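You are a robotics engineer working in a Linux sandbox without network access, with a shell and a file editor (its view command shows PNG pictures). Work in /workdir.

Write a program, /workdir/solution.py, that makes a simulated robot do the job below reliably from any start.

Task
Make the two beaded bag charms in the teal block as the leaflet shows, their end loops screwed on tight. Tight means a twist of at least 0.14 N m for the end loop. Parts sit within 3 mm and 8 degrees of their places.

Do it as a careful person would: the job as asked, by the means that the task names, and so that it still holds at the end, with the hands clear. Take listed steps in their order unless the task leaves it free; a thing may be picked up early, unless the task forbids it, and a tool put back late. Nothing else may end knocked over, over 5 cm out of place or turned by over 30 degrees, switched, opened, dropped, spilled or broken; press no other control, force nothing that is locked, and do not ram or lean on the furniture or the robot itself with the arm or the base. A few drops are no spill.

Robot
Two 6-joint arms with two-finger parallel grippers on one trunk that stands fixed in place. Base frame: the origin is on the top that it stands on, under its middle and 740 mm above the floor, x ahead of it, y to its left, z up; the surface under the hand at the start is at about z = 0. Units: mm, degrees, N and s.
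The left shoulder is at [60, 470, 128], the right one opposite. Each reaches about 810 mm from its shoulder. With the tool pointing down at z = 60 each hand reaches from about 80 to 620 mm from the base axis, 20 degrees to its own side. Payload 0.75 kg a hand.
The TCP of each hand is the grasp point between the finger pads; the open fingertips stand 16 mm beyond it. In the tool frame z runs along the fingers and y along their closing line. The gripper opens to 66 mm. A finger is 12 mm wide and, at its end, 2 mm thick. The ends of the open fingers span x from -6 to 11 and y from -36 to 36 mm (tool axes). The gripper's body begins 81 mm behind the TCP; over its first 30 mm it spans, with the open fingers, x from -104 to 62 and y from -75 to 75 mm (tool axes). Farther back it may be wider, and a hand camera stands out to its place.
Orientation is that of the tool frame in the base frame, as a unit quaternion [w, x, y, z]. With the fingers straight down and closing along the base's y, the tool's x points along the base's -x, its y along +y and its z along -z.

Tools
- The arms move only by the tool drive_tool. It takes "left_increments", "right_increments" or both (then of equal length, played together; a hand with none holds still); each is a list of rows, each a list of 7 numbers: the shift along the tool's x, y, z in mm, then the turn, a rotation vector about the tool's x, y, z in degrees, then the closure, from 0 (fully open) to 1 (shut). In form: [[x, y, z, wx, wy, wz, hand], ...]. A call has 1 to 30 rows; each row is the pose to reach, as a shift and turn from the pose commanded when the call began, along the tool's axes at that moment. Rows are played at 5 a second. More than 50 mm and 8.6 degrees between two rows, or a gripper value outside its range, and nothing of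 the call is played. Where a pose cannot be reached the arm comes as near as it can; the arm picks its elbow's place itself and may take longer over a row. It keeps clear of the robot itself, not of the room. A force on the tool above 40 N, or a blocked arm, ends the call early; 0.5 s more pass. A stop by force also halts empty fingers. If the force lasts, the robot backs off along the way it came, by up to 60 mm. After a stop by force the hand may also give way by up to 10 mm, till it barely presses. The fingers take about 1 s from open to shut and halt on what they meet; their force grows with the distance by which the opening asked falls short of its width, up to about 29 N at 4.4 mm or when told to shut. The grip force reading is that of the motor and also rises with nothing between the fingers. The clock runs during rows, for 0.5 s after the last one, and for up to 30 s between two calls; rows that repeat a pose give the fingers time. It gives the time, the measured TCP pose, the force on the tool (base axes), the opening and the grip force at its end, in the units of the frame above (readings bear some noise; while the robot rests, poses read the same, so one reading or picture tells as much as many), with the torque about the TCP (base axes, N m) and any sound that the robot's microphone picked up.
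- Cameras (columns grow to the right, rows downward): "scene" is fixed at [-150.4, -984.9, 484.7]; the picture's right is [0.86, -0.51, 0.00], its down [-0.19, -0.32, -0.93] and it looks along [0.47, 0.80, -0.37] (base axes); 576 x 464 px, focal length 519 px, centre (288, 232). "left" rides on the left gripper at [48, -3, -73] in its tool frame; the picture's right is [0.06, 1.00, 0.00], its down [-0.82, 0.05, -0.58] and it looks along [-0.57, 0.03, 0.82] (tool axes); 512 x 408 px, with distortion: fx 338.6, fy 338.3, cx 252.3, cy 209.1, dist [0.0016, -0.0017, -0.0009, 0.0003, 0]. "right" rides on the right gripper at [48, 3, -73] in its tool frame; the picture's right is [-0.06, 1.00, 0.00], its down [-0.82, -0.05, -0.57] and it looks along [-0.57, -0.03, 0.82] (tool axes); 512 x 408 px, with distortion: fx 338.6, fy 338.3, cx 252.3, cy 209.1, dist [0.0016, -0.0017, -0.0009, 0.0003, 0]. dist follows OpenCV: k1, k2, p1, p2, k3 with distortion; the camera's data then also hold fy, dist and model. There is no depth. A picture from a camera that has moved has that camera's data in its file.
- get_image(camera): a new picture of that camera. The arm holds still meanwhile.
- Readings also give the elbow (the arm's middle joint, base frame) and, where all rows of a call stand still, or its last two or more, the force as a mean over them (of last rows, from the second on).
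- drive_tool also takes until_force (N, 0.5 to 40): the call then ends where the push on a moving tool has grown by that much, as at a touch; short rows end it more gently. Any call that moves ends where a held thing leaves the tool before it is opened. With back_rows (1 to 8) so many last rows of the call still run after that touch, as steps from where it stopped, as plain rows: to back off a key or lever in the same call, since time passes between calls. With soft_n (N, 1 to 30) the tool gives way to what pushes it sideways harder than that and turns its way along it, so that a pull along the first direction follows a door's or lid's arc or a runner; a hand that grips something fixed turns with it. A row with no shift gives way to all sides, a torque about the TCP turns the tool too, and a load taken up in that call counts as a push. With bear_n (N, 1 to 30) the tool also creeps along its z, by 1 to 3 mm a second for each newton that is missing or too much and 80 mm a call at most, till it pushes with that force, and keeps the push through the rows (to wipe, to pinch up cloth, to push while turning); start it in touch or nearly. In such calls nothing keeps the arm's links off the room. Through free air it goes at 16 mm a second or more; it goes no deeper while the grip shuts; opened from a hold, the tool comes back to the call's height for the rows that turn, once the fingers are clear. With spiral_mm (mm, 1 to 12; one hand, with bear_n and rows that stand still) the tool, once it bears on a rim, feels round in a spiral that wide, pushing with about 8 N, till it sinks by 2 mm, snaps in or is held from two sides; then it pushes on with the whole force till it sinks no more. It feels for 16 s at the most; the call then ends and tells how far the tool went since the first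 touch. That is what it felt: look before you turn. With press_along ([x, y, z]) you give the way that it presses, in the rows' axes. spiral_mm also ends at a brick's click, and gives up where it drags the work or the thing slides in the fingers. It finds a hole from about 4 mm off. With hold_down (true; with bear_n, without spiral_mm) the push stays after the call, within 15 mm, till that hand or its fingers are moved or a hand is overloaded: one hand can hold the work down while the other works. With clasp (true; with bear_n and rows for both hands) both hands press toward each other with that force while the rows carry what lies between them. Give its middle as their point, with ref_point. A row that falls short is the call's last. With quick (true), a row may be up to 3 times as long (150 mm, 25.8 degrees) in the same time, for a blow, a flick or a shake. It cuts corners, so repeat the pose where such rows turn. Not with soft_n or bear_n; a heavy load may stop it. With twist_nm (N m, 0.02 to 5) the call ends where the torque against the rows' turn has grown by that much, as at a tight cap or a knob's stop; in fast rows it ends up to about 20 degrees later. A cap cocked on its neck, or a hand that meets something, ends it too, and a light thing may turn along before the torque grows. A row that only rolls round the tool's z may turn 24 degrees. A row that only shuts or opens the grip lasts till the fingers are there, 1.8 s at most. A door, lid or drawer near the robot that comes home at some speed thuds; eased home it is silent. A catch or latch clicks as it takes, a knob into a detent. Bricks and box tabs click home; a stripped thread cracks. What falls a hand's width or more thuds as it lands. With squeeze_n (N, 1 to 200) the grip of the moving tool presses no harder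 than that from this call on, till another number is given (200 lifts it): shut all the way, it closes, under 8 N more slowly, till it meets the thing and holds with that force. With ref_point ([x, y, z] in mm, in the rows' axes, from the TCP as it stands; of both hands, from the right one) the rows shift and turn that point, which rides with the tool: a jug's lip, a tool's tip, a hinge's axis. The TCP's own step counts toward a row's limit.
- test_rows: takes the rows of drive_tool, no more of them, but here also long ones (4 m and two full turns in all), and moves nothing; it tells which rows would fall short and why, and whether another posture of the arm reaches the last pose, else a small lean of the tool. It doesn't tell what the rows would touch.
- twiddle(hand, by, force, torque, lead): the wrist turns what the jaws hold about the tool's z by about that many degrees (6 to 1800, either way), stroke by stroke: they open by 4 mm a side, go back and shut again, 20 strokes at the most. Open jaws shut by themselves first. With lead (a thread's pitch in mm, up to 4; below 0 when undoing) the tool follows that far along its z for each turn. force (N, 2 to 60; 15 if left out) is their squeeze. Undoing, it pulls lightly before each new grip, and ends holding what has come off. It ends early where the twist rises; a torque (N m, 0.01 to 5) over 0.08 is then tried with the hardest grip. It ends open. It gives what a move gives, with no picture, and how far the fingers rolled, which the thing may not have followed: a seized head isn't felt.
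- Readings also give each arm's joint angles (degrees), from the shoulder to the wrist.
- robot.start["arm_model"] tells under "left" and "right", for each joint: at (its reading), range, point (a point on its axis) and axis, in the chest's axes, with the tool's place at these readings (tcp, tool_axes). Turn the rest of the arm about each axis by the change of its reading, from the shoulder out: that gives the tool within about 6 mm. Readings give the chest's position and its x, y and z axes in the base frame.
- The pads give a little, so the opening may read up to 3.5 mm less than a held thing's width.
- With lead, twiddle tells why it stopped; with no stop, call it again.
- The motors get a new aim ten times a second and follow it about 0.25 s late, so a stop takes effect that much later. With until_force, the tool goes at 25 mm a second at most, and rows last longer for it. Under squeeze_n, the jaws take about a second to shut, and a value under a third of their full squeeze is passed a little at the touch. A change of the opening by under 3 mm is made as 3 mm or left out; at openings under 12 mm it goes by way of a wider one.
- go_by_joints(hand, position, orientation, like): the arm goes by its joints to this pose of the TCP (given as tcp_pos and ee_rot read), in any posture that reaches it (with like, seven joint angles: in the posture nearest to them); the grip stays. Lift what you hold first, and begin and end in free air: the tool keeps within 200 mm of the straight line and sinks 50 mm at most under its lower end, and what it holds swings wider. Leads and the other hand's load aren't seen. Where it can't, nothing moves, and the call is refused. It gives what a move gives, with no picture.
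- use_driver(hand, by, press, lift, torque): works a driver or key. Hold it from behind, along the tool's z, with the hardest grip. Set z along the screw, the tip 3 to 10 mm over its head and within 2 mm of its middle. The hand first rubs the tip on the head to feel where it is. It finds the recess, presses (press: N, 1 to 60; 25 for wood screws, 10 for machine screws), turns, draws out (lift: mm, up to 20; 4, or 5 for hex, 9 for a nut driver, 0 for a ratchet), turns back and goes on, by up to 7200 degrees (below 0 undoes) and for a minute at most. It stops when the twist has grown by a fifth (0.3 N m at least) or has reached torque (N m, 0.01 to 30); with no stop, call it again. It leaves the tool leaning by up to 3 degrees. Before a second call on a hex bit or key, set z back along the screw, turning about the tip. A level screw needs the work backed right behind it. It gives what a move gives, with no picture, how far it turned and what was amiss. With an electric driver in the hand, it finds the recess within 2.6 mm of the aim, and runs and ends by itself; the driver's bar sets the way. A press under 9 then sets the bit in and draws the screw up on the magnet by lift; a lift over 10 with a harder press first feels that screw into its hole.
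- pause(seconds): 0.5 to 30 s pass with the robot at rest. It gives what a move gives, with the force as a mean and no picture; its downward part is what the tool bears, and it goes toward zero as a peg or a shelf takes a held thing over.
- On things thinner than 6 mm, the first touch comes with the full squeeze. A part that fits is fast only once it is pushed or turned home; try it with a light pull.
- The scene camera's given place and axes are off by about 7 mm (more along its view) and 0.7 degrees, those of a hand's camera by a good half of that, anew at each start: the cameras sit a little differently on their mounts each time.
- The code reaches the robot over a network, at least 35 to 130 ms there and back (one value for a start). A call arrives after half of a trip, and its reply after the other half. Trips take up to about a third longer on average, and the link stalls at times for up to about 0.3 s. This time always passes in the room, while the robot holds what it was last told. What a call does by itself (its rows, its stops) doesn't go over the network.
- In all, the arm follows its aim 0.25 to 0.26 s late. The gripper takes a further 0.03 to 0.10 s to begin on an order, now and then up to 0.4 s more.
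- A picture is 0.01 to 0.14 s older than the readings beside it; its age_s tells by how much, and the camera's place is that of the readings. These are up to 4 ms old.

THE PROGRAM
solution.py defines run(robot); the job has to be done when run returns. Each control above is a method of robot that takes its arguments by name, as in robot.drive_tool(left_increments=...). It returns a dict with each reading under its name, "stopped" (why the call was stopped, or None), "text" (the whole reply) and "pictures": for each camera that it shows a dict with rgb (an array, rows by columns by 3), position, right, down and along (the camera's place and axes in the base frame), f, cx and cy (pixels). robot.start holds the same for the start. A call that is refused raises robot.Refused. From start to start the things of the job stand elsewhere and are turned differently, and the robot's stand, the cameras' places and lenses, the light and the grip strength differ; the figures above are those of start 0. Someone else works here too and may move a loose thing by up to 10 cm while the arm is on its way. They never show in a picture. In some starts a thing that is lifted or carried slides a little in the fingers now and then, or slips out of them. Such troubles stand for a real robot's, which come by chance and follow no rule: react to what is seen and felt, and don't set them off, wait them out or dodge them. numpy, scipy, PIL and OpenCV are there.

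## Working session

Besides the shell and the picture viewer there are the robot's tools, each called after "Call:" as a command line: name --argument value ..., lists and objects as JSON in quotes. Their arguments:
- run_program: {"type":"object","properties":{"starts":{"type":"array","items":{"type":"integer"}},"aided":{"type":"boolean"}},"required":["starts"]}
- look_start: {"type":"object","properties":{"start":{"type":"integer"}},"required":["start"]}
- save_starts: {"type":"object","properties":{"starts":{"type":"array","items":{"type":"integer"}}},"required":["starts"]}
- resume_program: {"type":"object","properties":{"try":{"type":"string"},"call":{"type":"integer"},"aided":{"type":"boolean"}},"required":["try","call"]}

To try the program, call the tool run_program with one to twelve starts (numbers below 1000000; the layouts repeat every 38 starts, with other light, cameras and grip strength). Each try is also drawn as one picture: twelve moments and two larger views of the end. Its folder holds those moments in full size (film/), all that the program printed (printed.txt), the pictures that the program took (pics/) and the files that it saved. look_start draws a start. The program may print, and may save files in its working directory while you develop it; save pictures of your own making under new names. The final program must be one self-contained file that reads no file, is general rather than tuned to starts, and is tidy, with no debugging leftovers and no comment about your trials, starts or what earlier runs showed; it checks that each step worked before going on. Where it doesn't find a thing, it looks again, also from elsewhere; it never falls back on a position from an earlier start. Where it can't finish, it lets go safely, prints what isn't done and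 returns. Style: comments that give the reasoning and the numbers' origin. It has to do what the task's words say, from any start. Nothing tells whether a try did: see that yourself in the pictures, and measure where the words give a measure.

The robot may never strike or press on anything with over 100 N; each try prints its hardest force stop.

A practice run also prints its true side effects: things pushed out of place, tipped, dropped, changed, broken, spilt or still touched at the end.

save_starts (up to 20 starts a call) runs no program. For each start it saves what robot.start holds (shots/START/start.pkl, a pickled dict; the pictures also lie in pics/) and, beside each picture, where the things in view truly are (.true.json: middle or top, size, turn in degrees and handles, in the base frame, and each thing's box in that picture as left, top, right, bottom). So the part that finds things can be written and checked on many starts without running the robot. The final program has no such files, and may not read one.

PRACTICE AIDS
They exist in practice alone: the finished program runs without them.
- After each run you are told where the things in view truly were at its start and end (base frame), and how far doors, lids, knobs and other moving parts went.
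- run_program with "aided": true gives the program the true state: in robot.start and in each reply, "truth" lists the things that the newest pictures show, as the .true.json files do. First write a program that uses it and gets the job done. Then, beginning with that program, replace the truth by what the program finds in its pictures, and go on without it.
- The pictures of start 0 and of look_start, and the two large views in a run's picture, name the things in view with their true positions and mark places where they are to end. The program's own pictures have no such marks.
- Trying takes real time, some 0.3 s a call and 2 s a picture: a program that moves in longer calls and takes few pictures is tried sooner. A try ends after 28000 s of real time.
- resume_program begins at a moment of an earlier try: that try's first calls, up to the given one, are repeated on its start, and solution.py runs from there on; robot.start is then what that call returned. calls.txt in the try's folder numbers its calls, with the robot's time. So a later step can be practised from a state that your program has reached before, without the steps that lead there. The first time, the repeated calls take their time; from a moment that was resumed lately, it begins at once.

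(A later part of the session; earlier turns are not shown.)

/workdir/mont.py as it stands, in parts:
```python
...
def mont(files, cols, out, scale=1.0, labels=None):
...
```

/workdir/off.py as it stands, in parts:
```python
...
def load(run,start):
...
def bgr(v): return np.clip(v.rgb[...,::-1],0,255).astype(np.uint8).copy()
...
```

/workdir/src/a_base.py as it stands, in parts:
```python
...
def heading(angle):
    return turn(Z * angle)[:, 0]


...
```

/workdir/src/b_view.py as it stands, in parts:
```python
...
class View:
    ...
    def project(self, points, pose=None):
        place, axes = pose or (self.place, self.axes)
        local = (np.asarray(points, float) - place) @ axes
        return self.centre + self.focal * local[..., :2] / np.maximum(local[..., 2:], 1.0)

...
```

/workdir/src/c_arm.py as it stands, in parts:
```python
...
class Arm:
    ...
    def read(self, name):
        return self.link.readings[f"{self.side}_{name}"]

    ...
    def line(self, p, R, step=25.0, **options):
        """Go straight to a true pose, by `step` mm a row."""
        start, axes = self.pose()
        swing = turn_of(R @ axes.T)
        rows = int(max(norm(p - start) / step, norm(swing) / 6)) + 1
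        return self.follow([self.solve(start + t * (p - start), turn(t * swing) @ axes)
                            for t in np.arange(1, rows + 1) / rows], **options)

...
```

```bash
cd /workdir; cat src/c_arm.py src/d_parts.py
```

```text
# ---------------------------------------------------------------- the arms

OPENING = 66.0
# Where weight and friction leave each joint, in degrees from its command, after it
# turned up (first row) or down (second row). Measured at 440 mm from the shoulder;
# each arm goes on refining its own copy.
LAG = np.array([[-0.12, 0.18, -0.05, -0.22, -0.28, -0.25], [0.18, 1.55, 1.1, 0.28, 0.34, 0.28]])


def from_quaternion(quaternion):
    w, vector = quaternion[0], np.array(quaternion[1:], float)
    return turn(unit(vector) * 2 * np.degrees(np.arctan2(norm(vector), w)))


def to_quaternion(R):
    vector = turn_of(R)
    half = np.radians(norm(vector)) / 2
    return [float(v) for v in (np.cos(half), *(unit(vector) * np.sin(half)))]


class Link:
    """The robot, with its newest readings."""

    def __init__(self, robot):
        self.robot, self.readings = robot, robot.start

    def call(self, name, **arguments):
        reply = getattr(self.robot, name)(**arguments)
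        if "left_tcp_pos" in reply:
            self.readings = reply
        return reply


class Arm:
    """One arm in true coordinates: its readings plus the calibrated joint offsets."""

    def __init__(self, link, side):
        self.link, self.side = link, side
        self.offsets = np.zeros(6)
        self.closure = 0.0
        self.lag = LAG.copy()
        self.aim = self.read_pose()                 # the commanded pose, in the readings' terms
        view = View(link.robot.start["pictures"][side])
        p, R = self.aim
        self.given_mount = R.T @ (view.place - p), R.T @ view.axes
        self.mount = self.given_mount

    def read(self, name):
        return self.link.readings[f"{self.side}_{name}"]

    def read_pose(self):
        return np.array(self.read("tcp_pos"), float), from_quaternion(self.read("ee_rot"))

    def joints(self):
        """The read joint angles; the read pose gives them more finely than their own readings."""
        q = np.delete(self.read("joint angles"), 2) * MIRROR[self.side]
        p, R = self.read_pose()
        for _ in range(2):
            now, axes = forward(self.side, q)[:2]
            weights = np.repeat([1, 2.0], 3)
            J = jacobian(self.side, q) * weights[:, None]
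            q = q + np.linalg.solve(J.T @ J + 0.5 * np.eye(6), J.T @ (np.r_[p - now, turn_of(R @ axes.T)] * weights))
        return q

    def pose(self):
        return forward(self.side, self.joints() + self.offsets)[:2]

    def solve(self, p, R):
        """The joint readings at which the tool truly has this pose."""
        return inverse(self.side, p, R) - self.offsets

    def look(self):
        view = View(self.link.call("get_image", camera=self.side)["pictures"][self.side], self.joints())
        self.locate(view)
        return view

    def locate(self, view):
        view.tool = p, R = forward(self.side, view.q + self.offsets)[:2]
        view.place, view.axes = p + R @ self.mount[0], R @ self.mount[1]

    def play(self, path, hold=1, **options):
        """Command a list of joint vectors, one a row; gives the last reply."""
        poses = [forward(self.side, q)[:2] for q in path]
        poses += poses[-1:] * hold
        while poses:
            p, R = self.aim
            rows = []
            for place, axes in poses[:30]:
                rotation = turn_of(R.T @ axes)
                if rows and norm(rotation) > 150:       # a rotation vector flips at half a turn
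                    break
                rows.append([*map(float, R.T @ (place - p)), *map(float, rotation), self.closure])
            reply = self.link.call("drive_tool", **{f"{self.side}_increments": rows}, **options)
            self.aim, poses = poses[len(rows) - 1], poses[len(rows):]
            if reply["stopped"]:
                break
        return reply

    def aimed(self):
        return inverse(self.side, *self.aim)

    def load(self, q):
        """The shoulder's lag grows with the reach, like the torque that it bears."""
        return np.array([1, norm(forward(self.side, q)[2][4, :2] - SHOULDER[self.side][:2]) / 440, 1, 1, 1, 1])

    def follow(self, path, free=False, **options):
        """Take the joints along a path, each commanded past its goal by its lag.

        A move through free air also tells how large the lags now are.
        """
        commands, before, run = [], self.joints(), np.zeros(6)
        for q in path:
            change = q - before
            run = np.where(run * change < 0, 0, run) + change       # the turn since the last reversal
            down = np.clip(0.5 - 6 * run, 0, 1)
            commands.append(q - self.load(q) * (self.lag[0] + down * (self.lag[1] - self.lag[0])))
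            before = q
        reply = self.play(commands, **options)
        if free and not reply["stopped"]:
            surprise = np.clip((self.joints() - path[-1]) / self.load(path[-1]), -0.4, 0.4)
            self.lag += 0.35 * surprise * np.array([run > 1, run < -1])
        return reply

    def glide(self, goal, **options):
        """Go to the joint vector `goal`, all joints in proportion."""
        start = self.joints()
        probes = [forward(self.side, q)[:2] for q in np.linspace(start, goal, 13)]
        rows = 12 * max(max(norm(b[0] - a[0]) / 32, norm(turn_of(a[1].T @ b[1])) / 7.2)
                        for a, b in zip(probes, probes[1:]))
        return self.follow(np.linspace(start, goal, int(rows) + 2)[1:], free=True, **options)

    def line(self, p, R, step=25.0, **options):
        """Go straight to a true pose, by `step` mm a row."""
        start, axes = self.pose()
        swing = turn_of(R @ axes.T)
        rows = int(max(norm(p - start) / step, norm(swing) / 6)) + 1
        return self.follow([self.solve(start + t * (p - start), turn(t * swing) @ axes)
                            for t in np.arange(1, rows + 1) / rows], **options)

    def set_opening(self, width, **options):
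        self.closure = float(np.clip(1 - width / OPENING, 0, 1))
        return self.play([self.aimed()], **options)

    def anchor(self):
        """Make the commanded pose known again: rows are relative, a move by joints is absolute."""
        q = self.joints()
        self.aim = p, R = forward(self.side, q - self.load(q) * self.lag.mean(0))[:2]
        self.link.call("go_by_joints", hand=self.side, position=p.tolist(), orientation=to_quaternion(R),
                       like=self.read("joint angles"))

    def settle(self, p, within=0.3, tries=5):
        """Take out the sideways error with the two wrist joints, which stick the least."""
        extra = np.zeros(6)
        for _ in range(tries):
            q = self.joints()
            error = (p - self.pose()[0])[:2]
            if norm(error) < within:
                break
            step = np.zeros(6)
            step[3:5] = np.linalg.solve(jacobian(self.side, q + self.offsets)[:2, 3:5], error)
            self.follow([q + step + extra * (extra * step > 0)], hold=0)
            extra[3:5] += 0.7 * (q + step - self.joints())[3:5]      # a joint that stuck gets more next time
            print('   settle', error, step[3:5], self.joints() - q)
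        return norm((p - self.pose()[0])[:2])


# ------------------------------------------------------------- calibration

def calibrate(arms, sightings, fingertips, block):
    """Joint offsets and camera mounts of both arms, and the block's place, all at once.

    A sighting is (arm, view, the camera's pose relative to the block, the
    information on that pose). The fingertips tie each camera to its fingers.
    """
    # Spreads of joint offsets, mount shift and mount turn, from the task's figures.
    spread = np.array([1.5, 1.5, 1.5, 3, 3, 3, 3.5, 3.5, 3.5, 0.4, 0.4, 0.4])

    def unpack(x):
        for arm, own in zip(arms, x[3:].reshape(-1, 12)):
            arm.offsets = own[:6]
            arm.mount = arm.given_mount[0] + own[6:9], arm.given_mount[1] @ turn(own[9:])

    # A picture is trusted no more than the arm repeats a pose: 0.4 mm and 0.12 degrees.
    repeat = np.diag(np.repeat([0.4, 0.12], 3) ** 2)
    weights = [np.linalg.cholesky(np.linalg.inv(np.linalg.inv(s[3] + 1e-4 * np.eye(6)) + repeat)).T
               for s in sightings]

    def residuals(x):
        unpack(x)
        parts = [(x[3:].reshape(-1, 12) / spread).ravel()]
        for (arm, view, (place, axes), _), weight in zip(sightings, weights):
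            arm.locate(view)
            place, axes = block_points(x[:3], place), turn(Z * x[2]) @ axes
            parts.append(weight @ np.r_[axes.T @ (view.place - place), turn_of(axes.T @ view.axes)])
        for arm, (view, seen, width) in zip(arms, fingertips):
            corners = [[tip, side * width / 2, TIP_Z] for side in (-1, 1) for tip in (TIP_FAR, TIP_NEAR)]
            parts.append((view.project(corners, arm.mount)[range(4), [0, 1, 0, 1]] - seen) / 0.4)
        return np.concatenate(parts)

    fit = least_squares(residuals, np.r_[block, np.zeros(12 * len(arms))], loss="soft_l1", f_scale=2)
    residuals(fit.x)
    return fit.x[:3], fit


# --------------------------------------------------------------- the parts

def revolve(profile, count=48):
    """Points on a solid of revolution, from (radius, height) pairs."""
    angles = np.linspace(0, 2 * np.pi, count, endpoint=False)
    return np.array([[r * np.cos(a), r * np.sin(a), z] for r, z in profile for a in angles])


def ring_of(count):
    angles = np.linspace(0, 2 * np.pi, count, endpoint=False)
    return np.column_stack([np.cos(angles), np.sin(angles), 0 * angles])


def rim(solid, eye, count):
    """Outline of a convex solid seen from `eye`: points on it and outward directions."""
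    sight = unit(solid.mean(0) - eye)
    across = unit(np.cross(sight, np.eye(3)[np.argmin(np.abs(sight))]))
    plane = np.array([across, np.cross(sight, across)])
    depth = (solid - eye) @ sight
    flat = (solid - eye) @ plane.T / depth[:, None]
    hull = cv2.convexHull((1000 * flat).astype(np.float32), returnPoints=False).ravel()
    hull = np.append(hull, hull[0])
    run = np.r_[0, np.cumsum(np.linalg.norm(np.diff(flat[hull], axis=0), axis=1))]

    def along(values, shift):
        at = (np.arange(count) + shift) / count * run[-1] % run[-1]
        return np.column_stack([np.interp(at, run, column) for column in values[hull].T])

    outward = unit(along(flat, 0.4) - along(flat, -0.4))[:, ::-1] * [1, -1]
    return along(solid, 0), outward @ plane


def behind(points, eye, centres, radius):
    """Which points are hidden from `eye` by balls about the centres."""
    rays = unit(points - eye)
    along = rays @ (centres - eye).T
    aside = np.sum((centres - eye) ** 2, 1) - along ** 2
    return np.any((aside < radius ** 2) & (along < np.linalg.norm(points - eye, axis=1)[:, None] - 1), axis=1)


class Bead:
    """A bead; its own z runs along the hole, from its middle."""
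    HOLE = 3.4

    def __init__(self, profile):
        self.width, self.height = 2 * max(r for r, _ in profile), 2 * max(z for _, z in profile)
        self.solid = revolve(profile + [(r, -z) for r, z in profile])
        self.radius = self.width / 2

    def edges(self, eye):
        points, outward = rim(self.solid, eye, 48)
        if abs(eye[2]) < 0.35 * norm(eye):
            return points, outward
        hole = ring_of(12)
        return np.vstack([points, hole * self.HOLE + Z * np.sign(eye[2]) * self.height / 2]), np.vstack([outward, -hole])


class Bar:
    """A charm bar; its own z runs up the rod, from the middle of the square foot."""
    width, height, radius = 20.0, 18.0, 14.2
    ROD, TIP = 2.0, 90.0
    solid = np.array(list(itertools.product((-10, 10), (-10, 10), (-9, 9))), float)
    end = revolve([(ROD, TIP - 6), (ROD, TIP - 1), (ROD - 0.7, TIP)], 24)

    def rod_edges(self, eye, lowest):
        side = unit(np.cross(Z, eye))
        heights = np.arange(self.TIP - 7, lowest, -6.0)
        outward = np.repeat([side, -side], len(heights), axis=0)
        end, end_outward = rim(self.end, eye, 16)
        top = end[:, 2] > self.TIP - 4
        return (np.vstack([outward * self.ROD + np.tile(heights, 2)[:, None] * Z, end[top]]),
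                np.vstack([outward, end_outward[top]]))

    def edges(self, eye):
        half, points, outward = np.array([10, 10, 9.0]), [], []
        for a, b in itertools.combinations(range(3), 2):
            for sa, sb in itertools.product((1, -1), repeat=2):
                if sa * eye[a] > half[a] or sb * eye[b] > half[b]:
                    corner = np.eye(3)[a] * sa + np.eye(3)[b] * sb
                    direction = np.eye(3)[3 - a - b]
                    normal = unit(np.cross(direction, corner * half - eye))
                    for t in np.linspace(-0.75, 0.75, 6):
                        points.append((corner + t * direction) * half)
                        outward.append(normal * np.sign(normal @ corner))
        rod, rod_outward = self.rod_edges(eye, 13)
        return np.vstack([points, rod]), np.vstack([outward, rod_outward])


class Rod(Bar):
    """The end of a bar that stands above any beads."""

    def edges(self, eye):
        return self.rod_edges(eye, self.TIP - 26)


class Loop:
    """An end loop; its own z runs from the middle of the barrel to the ring, which lies in x-z."""
    width, height, radius = 16.0, 12.0, 9.5
    RING_Z, RING, WIRE = 16.5, 7.5, 2.0
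    solid = revolve([(7.6, -6), (8, -5.5), (8, 6), (4, 9)])
    circle = ring_of(32)[:, [0, 2, 1]]

    def edges(self, eye):
        points, outward = rim(self.solid, eye, 36)
        # The crease between the barrel and its cone shows on the side toward the eye.
        crease = ring_of(24)
        crease = crease[(crease @ eye > 12) & ((crease * 8 + Z * 6 - eye) @ Z < 0)]
        points = np.vstack([points, crease * 8 + Z * 6])
        outward = np.vstack([outward, unit(np.cross(np.cross(Z, crease), crease * 8 + Z * 6 - eye))])
        wire = Z * self.RING_Z + self.circle * self.RING
        normal = unit(np.cross(np.cross(Y, self.circle), wire - eye))
        free = wire[:, 2] > 11
        points = np.vstack([points, (wire + normal * self.WIRE)[free], (wire - normal * self.WIRE)[free]])
        outward = np.vstack([outward, normal[free], -normal[free]])
        shown = ~(behind(points, eye, wire, self.WIRE - 0.15) | behind(points, eye, np.array([[0, 0, 0.0]]), 7.0))
        return points[shown], outward[shown]


# Half profiles (radius, height above the middle), measured in close pictures.
ROUND = Bead([(np.sqrt(121 - z * z), z) for z in (0, 2, 4, 6, 7.6, 9)])
FLAT = Bead([(10.5, 0), (10.3, 2), (9.6, 3.5), (8.4, 4.5)])
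LONG = Bead([(8.5, 0), (8.3, 4), (7.7, 7.5), (6.6, 10)])
FACETED = Bead([(10.8, 0), (10.8, 2), (6.2, 7.5)])
BAR, LOOP = Bar(), Loop()
SHAPES = {"red": ROUND, "blue": ROUND, "gold": FLAT, "black": FLAT, "white": LONG, "yellow": LONG,
          "pink": FACETED, "green": FACETED, "bar": BAR, "loop": LOOP, "rod": Rod()}


class Part:
    """A thing of some kind, with the place and axes of its shape."""

    def __init__(self, kind, place, axes):
        self.kind, self.shape = kind, SHAPES[kind]
        self.place, self.axes = np.array(place, float), axes
        self.match = 0.0

    def edges(self, view):
        points, outward = self.shape.edges((view.place - self.place) @ self.axes)
        return points @ self.axes.T, outward @ self.axes.T

    def fit(self, view, reaches, spread, frame=np.eye(3), hidden=None):
        """Move the part until its edges lie on the picture's.

        `spread` tells how far it may shift (mm) and turn (degrees) along the axes
        of `frame`; hidden(pixels) tells which edges cannot be seen. Sets and gives
        the share of the edges that found their match.
        """
        place, axes, x = self.place, self.axes, np.zeros(6)
        for reach in reaches:
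            self.place, self.axes = place + frame @ x[:3], turn(frame @ x[3:]) @ axes
            points, outward = self.edges(view)
            pixels = view.project(self.place + points)
            normals = unit(view.project(self.place + points + 0.2 * outward) - pixels)
            seen = view.shows(pixels) & (True if hidden is None else ~hidden(pixels))
            offsets = np.arange(-reach - 1.5, reach + 1.6, 0.5)
            colours = view.profiles(pixels, normals, offsets)
            step = np.linalg.norm(colours[:, 4:] - colours[:, :-4], axis=2) / (colours[:, 2:-2].mean(2) + 40)
            shift, strength = peak(step * np.exp(-0.25 * (offsets[2:-2] / reach) ** 2), offsets[2:-2])
            good = seen & (strength > 0.06)
            if good.sum() < 8:
                self.match = 0.0
                return 0.0
            edges, own = (pixels + shift[:, None] * normals)[good], points[good] @ self.axes

            def residuals(x):
                moved = place + frame @ x[:3] + own @ (turn(frame @ x[3:]) @ axes).T
                return np.sum((view.project(moved) - edges) * normals[good], 1)

            x, _ = robust_fit(residuals, x, lambda x: x / spread, max(0.5, reach / 5), rounds=3)
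        self.place, self.axes = place + frame @ x[:3], turn(frame @ x[3:]) @ axes
        self.match = float(np.sum(np.abs(residuals(x)) < 1.0) / max(seen.sum(), 0.5 * len(seen)))
        return self.match


def lying(yaw):
    """Axes of a part whose own z lies level, toward `yaw`, with its own y up."""
    return np.column_stack([np.cross(Z, heading(yaw)), Z, heading(yaw)])
```

```bash
cd /workdir; cat dev.py common.py off.py mont.py build.sh; cat e9.py
```

```text
# ---- dev helpers
import pickle, time
np.set_printoptions(precision=2, suppress=True, linewidth=170)
LOG=[]
_call=Link.call
def _logged(self,name,**a):
    r=_call(self,name,**a); LOG.append((name,a,dict(r))); return r
Link.call=_logged
def save(**extra): pickle.dump(dict(log=LOG,**extra),open('log.pkl','wb'))
def show(arm,tag=''):
    p,R=arm.pose(); l=arm.link.readings
    print(tag,'t',l['t'],'p',p,'F',arm.read('contact_force'),'T',arm.read('torque'),'w',arm.read('width'),arm.read('gripper_force'),'lag',arm.joints()-arm.aimed(),l['stopped'])
def reachable(q): return np.all(q>LOWEST) and np.all(q<HIGHEST)
def aim_cam(arm,target,yaw,lean,dist,row=110):
    R=facing(yaw,lean); C=R@arm.mount[1]; ray=unit(C@np.array([0,(row-209)/338,1]))
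    return target-ray*dist-R@arm.mount[0],R
def park(arm):
    s=np.sign(SHOULDER[arm.side][1]); arm.glide(arm.solve(np.array([270,s*400,310.]),facing(-s*20)))
def setup(link):
    arms=[Arm(link,'left'),Arm(link,'right')]
    for a in arms:
        p,R=a.pose(); a.line(at_height(p,300),R); park(a); a.anchor()
    S=[];FT=[]
    for arm in arms:
        s=np.sign(SHOULDER[arm.side][1]); vs=[]
        arm.glide(arm.solve(*aim_cam(arm,np.array([260,-90,24.]),-s*30,0,340)),hold=2); v=arm.look(); vs.append(v); b=rough_block(v); print('rough',b)
        for k,(yaw,lean,dist) in enumerate([(None,0,0),(-80,0,330),(-60,15,300),(0,-10,250),(40,0,320),(-10,5,230),(-90,5,200),(-130,0,200)]):
            if yaw is not None:
                q=arm.solve(*aim_cam(arm,at_height(b,24),s*yaw,lean,dist))
                if not reachable(q): continue
                arm.glide(q,hold=2); v=arm.look(); vs.append(v)
            bb=rough_block(v)
            if bb is None: bb=b
            inf=fit_block(v,bb,['left','right'],(20,12,8,4,2,2),(15,5)); print(bb,inf is not None)
            if inf is not None:
                Rz=turn(Z*bb[2]); S.append((arm,v,(Rz.T@(v.place-at_height(bb,0)),Rz.T@v.axes),inf))
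        FT.append((vs[0],see_fingertips(vs),arm.read('width')))
        p,R=arm.pose(); arm.line(at_height(p,max(p[2],220)),R); park(arm)
    b,fit=calibrate(arms,S,FT,b); print(b,fit.x[3:].reshape(2,12))
    print('CAL=',repr((b.round(3).tolist(),fit.x[3:].round(3).tolist())))
    return arms,b
def go(arm,p,R,z=190):
    q,A=arm.pose()
    if q[2]<z-5: arm.line(at_height(q,z),A)
    g=arm.solve(at_height(p,max(z,p[2])),R); assert reachable(g),g
    arm.glide(g); arm.line(p,R,hold=2)
def resume(robot,CAL):
    class Rb:
        def __getattr__(s,n): return getattr(robot,n)
    rb=Rb(); r=robot.pause(seconds=0.5); st=dict(r); st['pictures']={s:robot.get_image(camera=s)['pictures'][s] for s in('left','right')}; rb.start=st
    link=Link(rb); arms=[Arm(link,'left'),Arm(link,'right')]
    for arm,(o,m,t) in zip(arms,CAL[1]):
        arm.offsets=np.array(o); arm.mount=np.array(m),turn(t)
        arm.closure=1.0 if arm.read('gripper_force')>5 else float(np.clip(1-arm.read('width')/66,0,1))
    return link,arms,np.array(CAL[0])
CAL0=([266.394, -90.972, -0.953], [([0.4195, -0.1124, -0.0271, -1.8864, -2.1969, 5.4448], [45.493, -2.554, -73.805], [-27.8847, -26.731, 83.8398]), ([-1.4722, 0.0833, -0.5538, 2.0331, 0.4347, -0.6266], [50.359, -0.361, -75.781], [-26.9439, -28.5521, 90.526])])
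import glob,pickle,time,json,sys
for f in sorted(glob.glob('/workdir/src/[a-y]*.py')): exec(open(f).read())
np.set_printoptions(precision=2,suppress=True,linewidth=170)
from mont import mont
def load(run,start):
    D=pickle.load(open(f'runs/{run}/log.pkl','rb'))
    class Rb: pass
    Rb.start=pickle.load(open(f'shots/{start}/start.pkl','rb'))
    link=Link(Rb); arms={s:Arm(link,s) for s in('left','right')}
    for a,(o,m) in zip(arms.values(),D['cal']): a.offsets,a.mount=o,m
    V=[]
    for i,(n,k,r) in enumerate(D['log']):
        if 'left_tcp_pos' in r: link.readings=r
        if n=='get_image' and k['camera']!='scene':
            a=arms[k['camera']]; v=View(r['pictures'][a.side],a.joints()); a.locate(v); v.side=a.side; v.r=link.readings; v.truth=r.get('truth'); v.i=i; v.poses={s:b.pose() for s,b in arms.items()}; V.append(v)
    return D,arms,V
def bgr(v): return np.clip(v.rgb[...,::-1],0,255).astype(np.uint8).copy()
def ortho(v,o,a,b,ra,rb,k,grid=20,gamma=1):
    g=np.meshgrid(np.arange(*ra,1/k),np.arange(*rb,1/k)); P=o+g[0][...,None]*a+g[1][...,None]*b
    im=(255*(np.clip(sample(v.rgb,v.project(P))[...,::-1],0,255)/255)**gamma).astype(np.uint8).copy()
    for t in range(ra[0],ra[1],grid): x=int((t-ra[0])*k); cv2.line(im,(x,0),(x,12 if grid<10 else 9999),(0,255,0),1); cv2.putText(im,str(t),(x+2,22),0,0.4,(0,0,255))
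    for t in range(rb[0],rb[1],grid): y=int((t-rb[0])*k); cv2.line(im,(0,y),(12 if grid<10 else 9999,y),(0,255,0),1); cv2.putText(im,str(t),(14,y+4),0,0.4,(0,0,255))
    return im
def crop(v,part,half=22,size=300,draw=True):
    c=v.project(part.place); k=size/2/(half*v.scale(part.place))
    M=np.array([[k,0,size/2-k*c[0]],[0,k,size/2-k*c[1]]]); im=cv2.warpAffine(bgr(v),M,(size,size),flags=cv2.INTER_CUBIC)
    if draw:
        for u in (v.project(part.place+part.edges(v)[0])-c)*k+size/2: cv2.circle(im,(int(u[0]*4),int(u[1]*4)),5,(0,255,0) if part.kind!='green' else (0,0,255),-1,cv2.LINE_AA,2)
    return im
import sys, cv2, numpy as np
def mont(files, cols, out, scale=1.0, labels=None):
    ims=[cv2.imread(f) if isinstance(f,str) else f for f in files]
    h=max(i.shape[0] for i in ims); w=max(i.shape[1] for i in ims)
    rows=(len(ims)+cols-1)//cols
    M=np.zeros((rows*h,cols*w,3),np.uint8)
    for k,i in enumerate(ims):
        i=i.copy()
        if labels: cv2.putText(i,str(labels[k]),(4,16),0,0.5,(0,255,255),1,cv2.LINE_AA)
        M[k//cols*h:k//cols*h+i.shape[0],k%cols*w:k%cols*w+i.shape[1]]=i
    if scale!=1: M=cv2.resize(M,None,fx=scale,fy=scale,interpolation=cv2.INTER_AREA if scale<1 else cv2.INTER_CUBIC)
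    cv2.imwrite(out,M)
if __name__=='__main__':
    out,cols,scale=sys.argv[1],int(sys.argv[2]),float(sys.argv[3])
    mont(sys.argv[4:],cols,out,scale,[ '/'.join(f.split('/')[-3::2]) for f in sys.argv[4:]])
#!/bin/bash
cat src/*.py "$@" > solution.py && python3 -m py_compile solution.py
def tr(arm):
    r=arm.link.call('get_image',camera=arm.side); print('   truth',[(t['name'],t['centre'],t['yaw'],t['tilt']) for t in (r['truth']['things'] if isinstance(r['truth'],dict) else r['truth']) if t['centre'][2]>40 and t['centre'][2]<130 and t['centre'][1]<0])
def run(robot):
    link,arms,b=resume(robot,CAL0); L,arm=arms
    try:
        arm.anchor(); tr(arm)
        c=np.array([266,-132.4,123.5]); R=facing(90)
        arm.set_opening(30)
        arm.glide(arm.solve(c-R[:,0]*1,R)); arm.settle(c-R[:,0]*1)
        q=arm.aimed(); e=np.eye(6)[5]
        for s in range(12):
            arm.set_opening(0); w=arm.read('width'); T=[]
            for k in range(1,7):
                r=link.call('drive_tool',right_increments=[[0,0,0,0,0,a,1] for a in (7.5,15,22.5,30)],twist_nm=0.12); T.append((arm.read('torque')[2],arm.read('width')))
                if r['stopped']: break
            print(s,w,T,r['stopped']); tr(arm)
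            if r['stopped']: break
            arm.aim=forward('right',q+e*180)[:2]; arm.set_opening(28); arm.play([q+e*a for a in np.linspace(157.5,0,8)])
        for k in range(8):
            r=link.call('drive_tool',right_increments=[[0,0,0,0,0,2,1]]*3); print(arm.read('torque'),arm.read('width'),arm.joints()[5],[l for l in link.readings['text'].split('\n') if not l.startswith(('left_','right','chest','t:'))]); tr(arm)
        link.call('drive_tool',right_increments=[[0,0,0,0,0,0,0.5]]*2); tr(arm)
    finally:
        save(cal=[(a.offsets,a.mount) for a in arms],block=b)
```

View /workdir/start0/pics/000_scene.png

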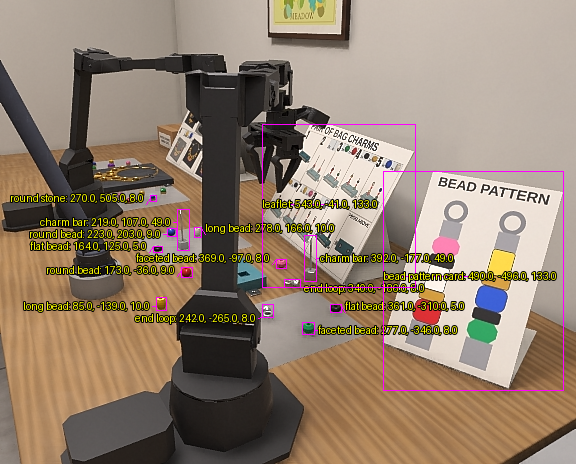

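```bash
cd /workdir; ls runs runs/014 shots/0 shots/0/pics; cat shots/0/pics/*scene.true.json | head -60; cat e5.py e6.py e7.py
```

```text
runs:
002_start1
004_start0
005_start0
006_start0
007_start0
008_start0
009_start0
010_start0
011_start0
012_start0
013_start0
014_start0

shots/0:
pics
start.pkl

shots/0/pics:
000_left.json
000_left.png
000_left.true.json
000_right.json
000_right.png
000_right.true.json
000_scene.json
000_scene.png
000_scene.true.json
{"time_s": 0.0, "things": [{"name": "charm bar", "centre": [219.0, 107.0, 49.0], "size": [20.0, 20.0, 99.0], "yaw": -88.0, "tilt": 0, "foot_top_z": [0.0, 99.0], "box": [177, 209, 189, 250]}, {"name": "round bead", "centre": [173.0, -36.0, 9.0], "size": [22.0, 22.0, 18.0], "yaw": -100.0, "tilt": 0, "foot_top_z": [0.0, 18.0], "box": [181, 267, 192, 277]}, {"name": "long bead", "centre": [278.0, 166.0, 10.0], "size": [17.0, 17.0, 20.0], "yaw": -123.0, "tilt": 0, "foot_top_z": [0.0, 20.0], "box": [194, 227, 201, 237]}, {"name": "flat bead", "centre": [361.0, -310.0, 5.0], "size": [21.0, 21.0, 9.0], "yaw": -46.0, "tilt": 0, "foot_top_z": [0.0, 9.0], "box": [330, 304, 341, 312]}, {"name": "faceted bead", "centre": [369.0, -97.0, 8.0], "size": [22.0, 22.0, 15.0], "yaw": -19.0, "tilt": 0, "foot_top_z": [0.0, 15.0], "box": [276, 259, 286, 268]}, {"name": "charm bar", "centre": [392.0, -177.0, 49.0], "size": [20.0, 20.0, 99.0], "yaw": -47.0, "tilt": 0, "foot_top_z": [0.0, 99.0], "box": [304, 235, 316, 281]}, {"name": "faceted bead", "centre": [277.0, -346.0, 8.0], "size": [22.0, 22.0, 15.0], "yaw": 76.0, "tilt": 0, "foot_top_z": [0.0, 15.0], "box": [302, 322, 314, 334]}, {"name": "flat bead", "centre": [164.0, 125.0, 5.0], "size": [21.0, 21.0, 9.0], "yaw": -96.0, "tilt": 0, "foot_top_z": [0.0, 9.0], "box": [153, 246, 162, 252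]}, {"name": "round bead", "centre": [223.0, 203.0, 9.0], "size": [22.0, 22.0, 18.0], "yaw": -134.0, "tilt": 0, "foot_top_z": [0.0, 18.0], "box": [167, 228, 176, 236]}, {"name": "long bead", "centre": [85.0, -139.0, 10.0], "size": [17.0, 17.0, 20.0], "yaw": -104.0, "tilt": 0, "foot_top_z": [0.0, 20.0], "box": [156, 297, 166, 310]}, {"name": "end loop", "centre": [340.0, -186.0, 8.0], "size": [19.0, 16.0, 32.0], "yaw": -139.0, "tilt": 90, "foot_top_z": [0.0, 16.0], "box": [284, 279, 300, 287]}, {"name": "end loop", "centre": [242.0, -265.0, 8.0], "size": [19.0, 16.0, 32.0], "yaw": -22.0, "tilt": 90, "foot_top_z": [0.0, 16.0], "box": [262, 304, 273, 317]}, {"name": "leaflet", "centre": [543.0, -41.0, 133.0], "size": [420.0, 193.0, 265.0], "yaw": -95.0, "tilt": 0, "foot_top_z": [0.0, 265.0], "box": [262, 124, 415, 287]}, {"name": "bead pattern card", "centre": [490.0, -496.0, 133.0], "size": [200.0, 193.0, 265.0], "yaw": -66.0, "tilt": 0, "foot_top_z": [0.0, 265.0], "box": [383, 171, 563, 390]}, {"name": "round stone", "centre": [270.0, 505.0, 8.0], "size": [17.0, 17.0, 16.0], "yaw": -90.0, "tilt": 0, "foot_top_z": [0.0, 16.0], "box": [150, 195, 156, 201]}]}def run(robot):
    link,arms,b=resume(robot,CAL0); L,arm=arms
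    try:
        arm.anchor()
        loop=Part('loop',np.array([242+3,-265-1,8])-heading(-112)*9,lying(-112))
        R=facing(68); arm.closure=1-40/66
        go(arm,at_height(loop.place,90)-R[:,0]*PAD_X,R); show(arm,'hover'); v=arm.look()
        print('fit',loop.fit(v,(16,10,6,3,2),np.array([10,10,1,5,5,8])),loop.place,loop.axes)
        d=bearing(loop.axes[:,2]); R=facing(d+180)
        g=at_height(loop.place,2+TIP_Z)-R[:,0]*PAD_X
        arm.line(at_height(g,45),R,free=True); print(arm.pose()[0]-at_height(g,45)); arm.line(g,R,step=10); print(arm.pose()[0]-g); show(arm,'down')
        arm.set_opening(0); show(arm,'grip'); arm.look(); p,R=arm.pose(); h=p[2]
        spot=np.array([215,-195.,0]); spot=np.array([330,-250.,0]); spot=np.array([255,-240.,0])
        bear=bearing(spot-SHOULDER['right']); R=facing(bear+90); d=bear-90
        g=at_height(spot,h)-R[:,0]*PAD_X
        go(arm,g+Z*15,R,z=70); arm.line(g,R,step=5); show(arm,'laid'); arm.set_opening(40)
        arm.line(at_height(g,90),R); v=arm.look()
        loop=Part('loop',at_height(spot,8),lying(d))
        print('fit',loop.fit(v,(10,6,3,2),np.array([10,10,1,5,5,8])),loop.place,loop.axes)
        d=bearing(loop.axes[:,2]); R=facing(d+180,50); pad=np.array([PAD_X,0,TIP_Z-4])
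        g=loop.place-R@pad
        go(arm,g+Z*40,R,z=90); arm.look(); arm.line(g+Z*12,R,free=True); arm.line(g,R,step=5); print(arm.pose()[0]-g); show(arm,'lean down'); arm.look()
        arm.set_opening(0); show(arm,'grip'); p,R=arm.pose(); own=Part('loop',R.T@(loop.place-p),R.T@loop.axes); arm.look()
        arm.line(p+Z*50,R)
        R=facing(d+180,-40); g=at_height(spot,7)-R@own.place
        arm.glide(arm.solve(g+Z*40,R)); v=arm.look(); p,A=v.tool; loop=Part('loop',p+A@own.place,A@own.axes)
        print('fit',loop.fit(v,(8,6,3,2),np.array([2,2,2,3,3,3]),A)); print('own',own.place,A.T@(loop.place-p),loop.axes)
        arm.line(g+Z*8,R,free=True); arm.line(g-Z*1.5,R,step=3); print(arm.pose()[0]-g); show(arm,'stand'); arm.look()
        arm.set_opening(40); arm.line(arm.pose()[0]+Z*60,R); arm.look()
        R=facing(d+180); go(arm,at_height(spot,95),R,z=100); v=arm.look()
        loop.place=at_height(spot,7)
        print('fit',loop.fit(v,(10,6,3,2),np.array([5,5,1,1,1,8])),loop.place,loop.axes)
    finally:
        save(cal=[(a.offsets,a.mount) for a in arms],block=b)
def run(robot):
    link,arms,b=resume(robot,CAL0); L,arm=arms
    try:
        arm.anchor()
        loop=Part('loop',[253,-240,7],turn(Z*75))
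        R=facing(75); arm.closure=1-40/66
        go(arm,at_height(loop.place,70)-R[:,0]*PAD_X,R,z=80); v=arm.look()
        print('fit',loop.fit(v,(10,6,3,2),np.array([5,5,.2,.2,.2,8])),loop.place,loop.axes[:,0])
        R=facing(bearing(loop.axes[:,0])); g=at_height(loop.place,1.5+TIP_Z)-R[:,0]*2
        arm.line(at_height(g,55),R,free=True); arm.line(g,R,step=10); print(arm.pose()[0]-g); show(arm,'down')
        arm.set_opening(0); show(arm,'grip'); arm.look(); p,R=arm.pose(); own=Part('loop',R.T@(loop.place-p),R.T@loop.axes); print(own.place)
        arm.line(p+Z*150,R,free=True)
        tip=block_points(b,[0,-42,113]); R=facing(90)
        go(arm,tip+Z*(7+22)-R@own.place,R,z=165); v=arm.look(); p,A=v.tool
        loop=Part('loop',p+A@own.place,A@own.axes)
        print('fit',loop.fit(v,(8,6,3,2),np.array([2,2,1,2,2,3]),A)); print('own',A.T@(loop.place-p),turn_of(A.T@loop.axes@own.axes.T))
        own=Part('loop',A.T@(loop.place-p),A.T@loop.axes)
        P0,A0=v.place,v.axes
        print(fit_block(v,b,['left'],(12,8,4,2,2),(3,0.3)) is not None, v.place-P0,turn_of(v.axes@A0.T))
        T=A0@v.axes.T; tip=P0+T@(tip-v.place); print('tip',tip)
        g=tip+Z*(7+3)-R@own.place
        arm.line(g,R,step=8,free=True); print(arm.settle(g)); show(arm,'over'); arm.look()
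        arm.line(g-Z*6,R,step=3); print(arm.pose()[0]-g); show(arm,'on'); arm.look()
        for k in range(3):
            arm.line(g-Z*6,facing(90-60*(k+1)),hold=1); print(arm.pose()[0]-g); show(arm,'turn')
        arm.look()
        arm.line(g-Z*1,facing(-90)); print(arm.pose()[0]-g); show(arm,'pull'); arm.look()
    finally:
        save(cal=[(a.offsets,a.mount) for a in arms],block=b)
def run(robot):
    link,arms,b=resume(robot,CAL0); L,arm=arms
    try:
        arm.anchor()
        own=Part('loop',[3,0,11.8],np.diag([-1.,1,-1]))
        tip=block_points(b,[0,-42,113]); R=facing(90)
        arm.line(tip+Z*(6+40)-R@own.place,R,hold=2); v=arm.look(); p,A=v.tool
        loop=Part('loop',p+A@own.place,A@own.axes)
        print('fit',loop.fit(v,(8,6,3,2),np.array([2,.3,.7,1,1,5]),A)); print('own',A.T@(loop.place-p),turn_of(A.T@loop.axes@own.axes.T))
        own=Part('loop',A.T@(loop.place-p),A.T@loop.axes)
        rod=Part('rod',tip-Z*90,np.eye(3)); print('rod',rod.fit(v,(6,4,2,2),np.array([1.5,1.5,.2,.05,.05,.05])),rod.place)
        tip=rod.place+rod.axes[:,2]*90
        g=tip+Z*(6+3)-R@own.place
        arm.line(g+Z*6,R,step=10,free=True); arm.line(g,R,step=3); print(arm.settle(g)); show(arm,'over'); print(arm.pose()[0]-g)
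        for d in (3,5,7,9):
            arm.line(g-Z*d,R,step=3); print(d,arm.pose()[0]-g); show(arm,'on')
        arm.look()
        for k in range(4):
            R=facing(90-45*(k+1)); g=tip+Z*9-R@own.place
            arm.line(g-Z*9,R,hold=1); print(arm.pose()[0]-g); show(arm,'turn')
        arm.look()
        arm.line(g-Z*2,R); print(arm.pose()[0]-g); show(arm,'pull'); arm.look()
    finally:
        save(cal=[(a.offsets,a.mount) for a in arms],block=b)ls: cannot access 'runs/014': No such file or directory
```

```bash
cd /workdir; cat > b1.py <<'E'
exec(open('off.py').read())
D,arms,V=load('008_start0',0)
print([(i,v.side,v.r[v.side+'_width']) for i,v in enumerate(V)])
D2,arms2,V2=load('009_start0',0)
print([(i,v.side,v.r[v.side+'_width']) for i,v in enumerate(V2)])
mont([bgr(v) for v in (V[0],V[3],V[-6],V[-4],V2[0],V2[1])],3,'tmp/a.png')
LAY=pickle.load(open('tmp/LAY.pkl','rb'))
P=[];import collections
for k,(b,T) in LAY.items():
    c=collections.Counter(t['name'] for t in T)
    P+=[t['centre'] for t in T if t['name'].endswith(('bead','bar','loop'))]
    if k<6: print(k,b,dict(c))
P=np.array(P); print(P.min(0),P.max(0),len(P))
im=np.full((800,1300,3),255,np.uint8)
for k,(b,T) in LAY.items():
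    for t in T:
        u=(int(650-t['centre'][1]),int(700-t['centre'][0]))
        if t['name'].endswith(('bead','bar','loop')): cv2.circle(im,u,3,(0,0,200),-1)
        elif 'stone' in t['name']: cv2.circle(im,u,3,(0,200,0),-1)
        elif t['name'] in('leaflet','bead pattern card'):
            c=np.array(t['centre'],float); a=heading(t['yaw']); n=np.cross(Z,a); e=[c-n*t['size'][1]/2+s*a*t['size'][0]/2 for s in(1,-1)]
            cv2.line(im,*[(int(650-p[1]),int(700-p[0])) for p in e],(200,100,0) if t['name']=='leaflet' else (200,0,200),1)
    if b is not None: cv2.circle(im,(int(650-b[1]),int(700-b[0])),4,(150,150,0),1)
for y in(470,-470,0): cv2.circle(im,(650-y,700-(60 if y else 0)),100 if y else 55,(0,0,0),1)
cv2.imwrite('tmp/b.png',im)
E
python3 b1.py
```

```text
[(0, 'left', 66.1), (1, 'left', 66.1), (2, 'left', 66.1), (3, 'left', 66.1), (4, 'left', 66.1), (5, 'right', 66.1), (6, 'right', 66.1), (7, 'right', 66.1), (8, 'right', 66.1), (9, 'right', 66.1), (10, 'right', 66.1), (11, 'right', 66.1), (12, 'right', 66.1), (13, 'right', 66.1), (14, 'right', 40.0), (15, 'right', 40.0), (16, 'right', 19.1), (17, 'right', 19.1), (18, 'right', 19.1), (19, 'right', 19.1), (20, 'right', 19.1), (21, 'right', 32.8), (22, 'right', 33.9)]
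[(0, 'right', 40.0), (1, 'right', 15.1), (2, 'right', 40.3), (3, 'right', 40.3), (4, 'right', 40.6), (5, 'right', 14.5), (6, 'right', 14.2), (7, 'right', 14.5), (8, 'right', 40.3), (9, 'right', 40.3)]
0 None {'charm bar': 2, 'round bead': 2, 'long bead': 2, 'flat bead': 2, 'faceted bead': 2, 'end loop': 2, 'leaflet': 1, 'bead pattern card': 1, 'round stone': 1}
1 [298.1  -46.37   0.09] {'charm bar': 2, 'round bead': 2, 'flat bead': 3, 'long bead': 2, 'faceted bead': 1, 'end loop': 2, 'leaflet': 1, 'bead pattern card': 1}
2 [309.6  -35.94   0.  ] {'charm bar': 2, 'round bead': 2, 'flat bead': 4, 'long bead': 2, 'faceted bead': 2, 'end loop': 2, 'leaflet': 1, 'bead pattern card': 1}
3 [ 244.69 -102.27    0.29] {'charm bar': 2, 'round bead': 2, 'flat bead': 4, 'long bead': 2, 'faceted bead': 2, 'end loop': 2, 'leaflet': 1}
4 [326.5  -48.63   0.45] {'charm bar': 2, 'round bead': 2, 'long bead': 1, 'flat bead': 3, 'faceted bead': 2, 'end loop': 2, 'leaflet': 1}
5 [352.6   -2.36   0.45] {'charm bar': 2, 'round bead': 2, 'flat bead': 4, 'long bead': 2, 'faceted bead': 2, 'end loop': 2, 'leaflet': 1, 'bead pattern card': 1}
[ -22. -537.    5.] [545. 381.  49.] 513
```

View /workdir/tmp/a.png

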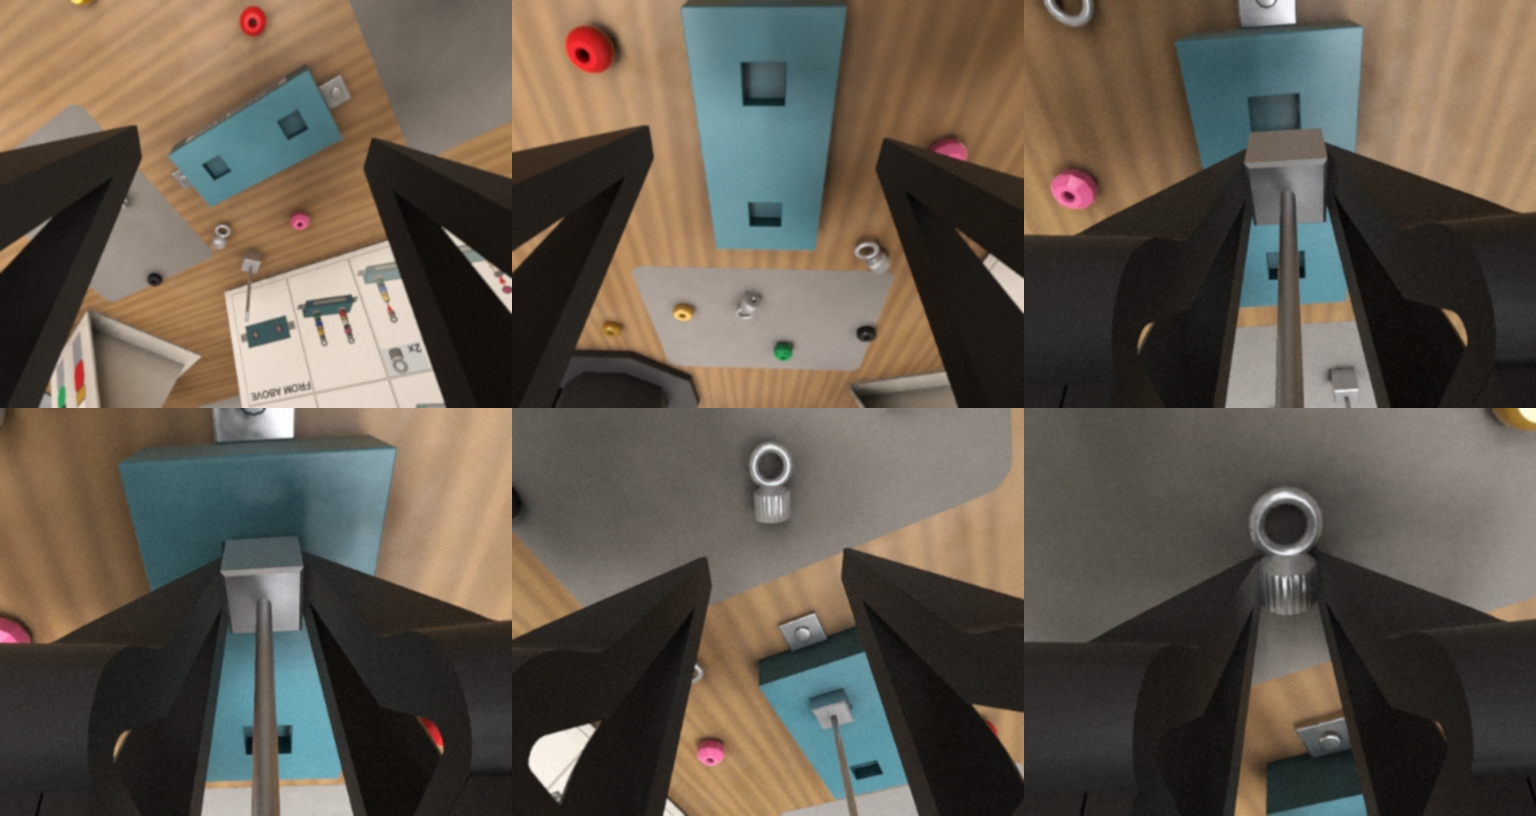

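View /workdir/tmp/b.png

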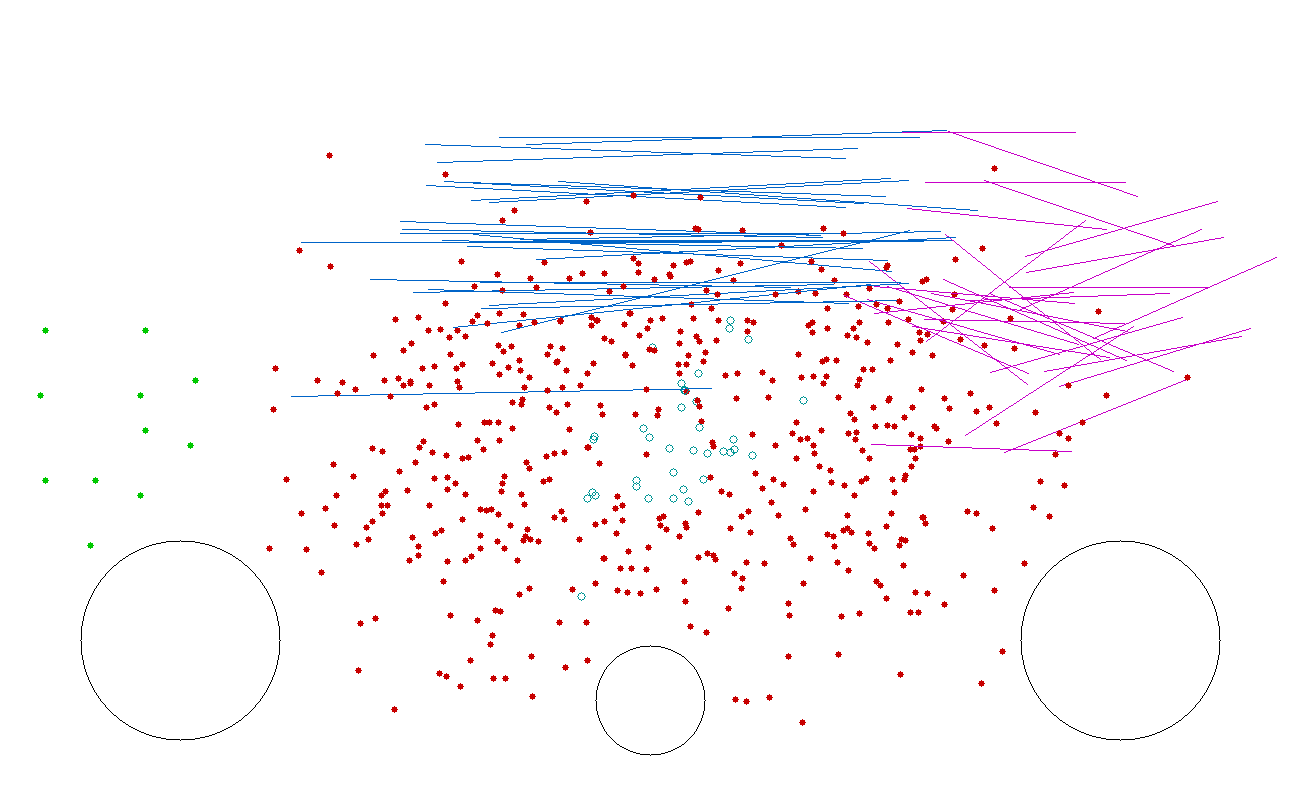

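```bash
cd /workdir; cat > b2.py <<'E'
exec(open('off.py').read())
D,arms,V=load('008_start0',0)
D2,arms2,V2=load('009_start0',0)
out=[]
for v in (V[0],V[6],V[-6],V2[0],V2[1],V2[3]):
    im=(255*(bgr(v)/255)**0.5).astype(np.uint8); w=v.r[v.side+'_width']; m=arms[v.side].mount
    for s in(1,-1):
        P=np.array([[-1.6,0,16],[8.9,0,16],[8.9,2,16],[30,24,-45],[-12,0,-45],[-12,24,-45],[-12,0,-60],[20,60,-48],[-12,60,-60]])+[0,w/2,0]; P[:,1]*=s
        u=v.project(P,m); cv2.polylines(im,[cv2.convexHull(u.astype(np.int32))],True,(0,255,0))
    out.append(im)
mont(out,3,'tmp/a.png')
E
python3 b2.py; python3 - <<'E'
import pickle
s=pickle.load(open('/workdir/shots/0/start.pkl','rb')); print(s.keys()); print(s['text'][:600])
E
```

```text
dict_keys(['stopped', 'text', 't', 'left_tcp_pos', 'left_ee_rot', 'left_contact_force', 'left_torque', 'left_width', 'left_gripper_force', 'left_joint angles', 'left_elbow', 'right_tcp_pos', 'right_ee_rot', 'right_contact_force', 'right_torque', 'right_width', 'right_gripper_force', 'right_joint angles', 'right_elbow', 'chest position', 'chest axes', 'pictures', 'arm_model'])
t: 0.0
left_tcp_pos: [329.6, 125.4, 215.2]
left_ee_rot: [-0.005, 0.003, 1.0, 0.007]
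left_contact_force: [0.2, 0.6, 0.0]
left_torque: [-0.02, -0.03, -0.02]
left_width: 66.1
left_gripper_force: 0.2
left_joint angles: [52.0, 16.3, 0.0, 70.7, 0.0, 94.0, 51.6]
left_elbow: [147.0, 359.1, 399.1]
right_tcp_pos: [320.8, -146.4, 215.9]
right_ee_rot: [-0.003, -0.002, 1.0, -0.006]
right_contact_force: [-0.7, 0.3, 0.4]
right_torque: [-0.04, 0.0, -0.01]
right_width: 66.1
right_gripper_force: 0.0
right_joint angles: [51.2, 11.6, 0.0, 77.3, -0.1, 91.9, 50.9]
right_elbow: [134.0, -377.0, 410.1]
chest position:
```

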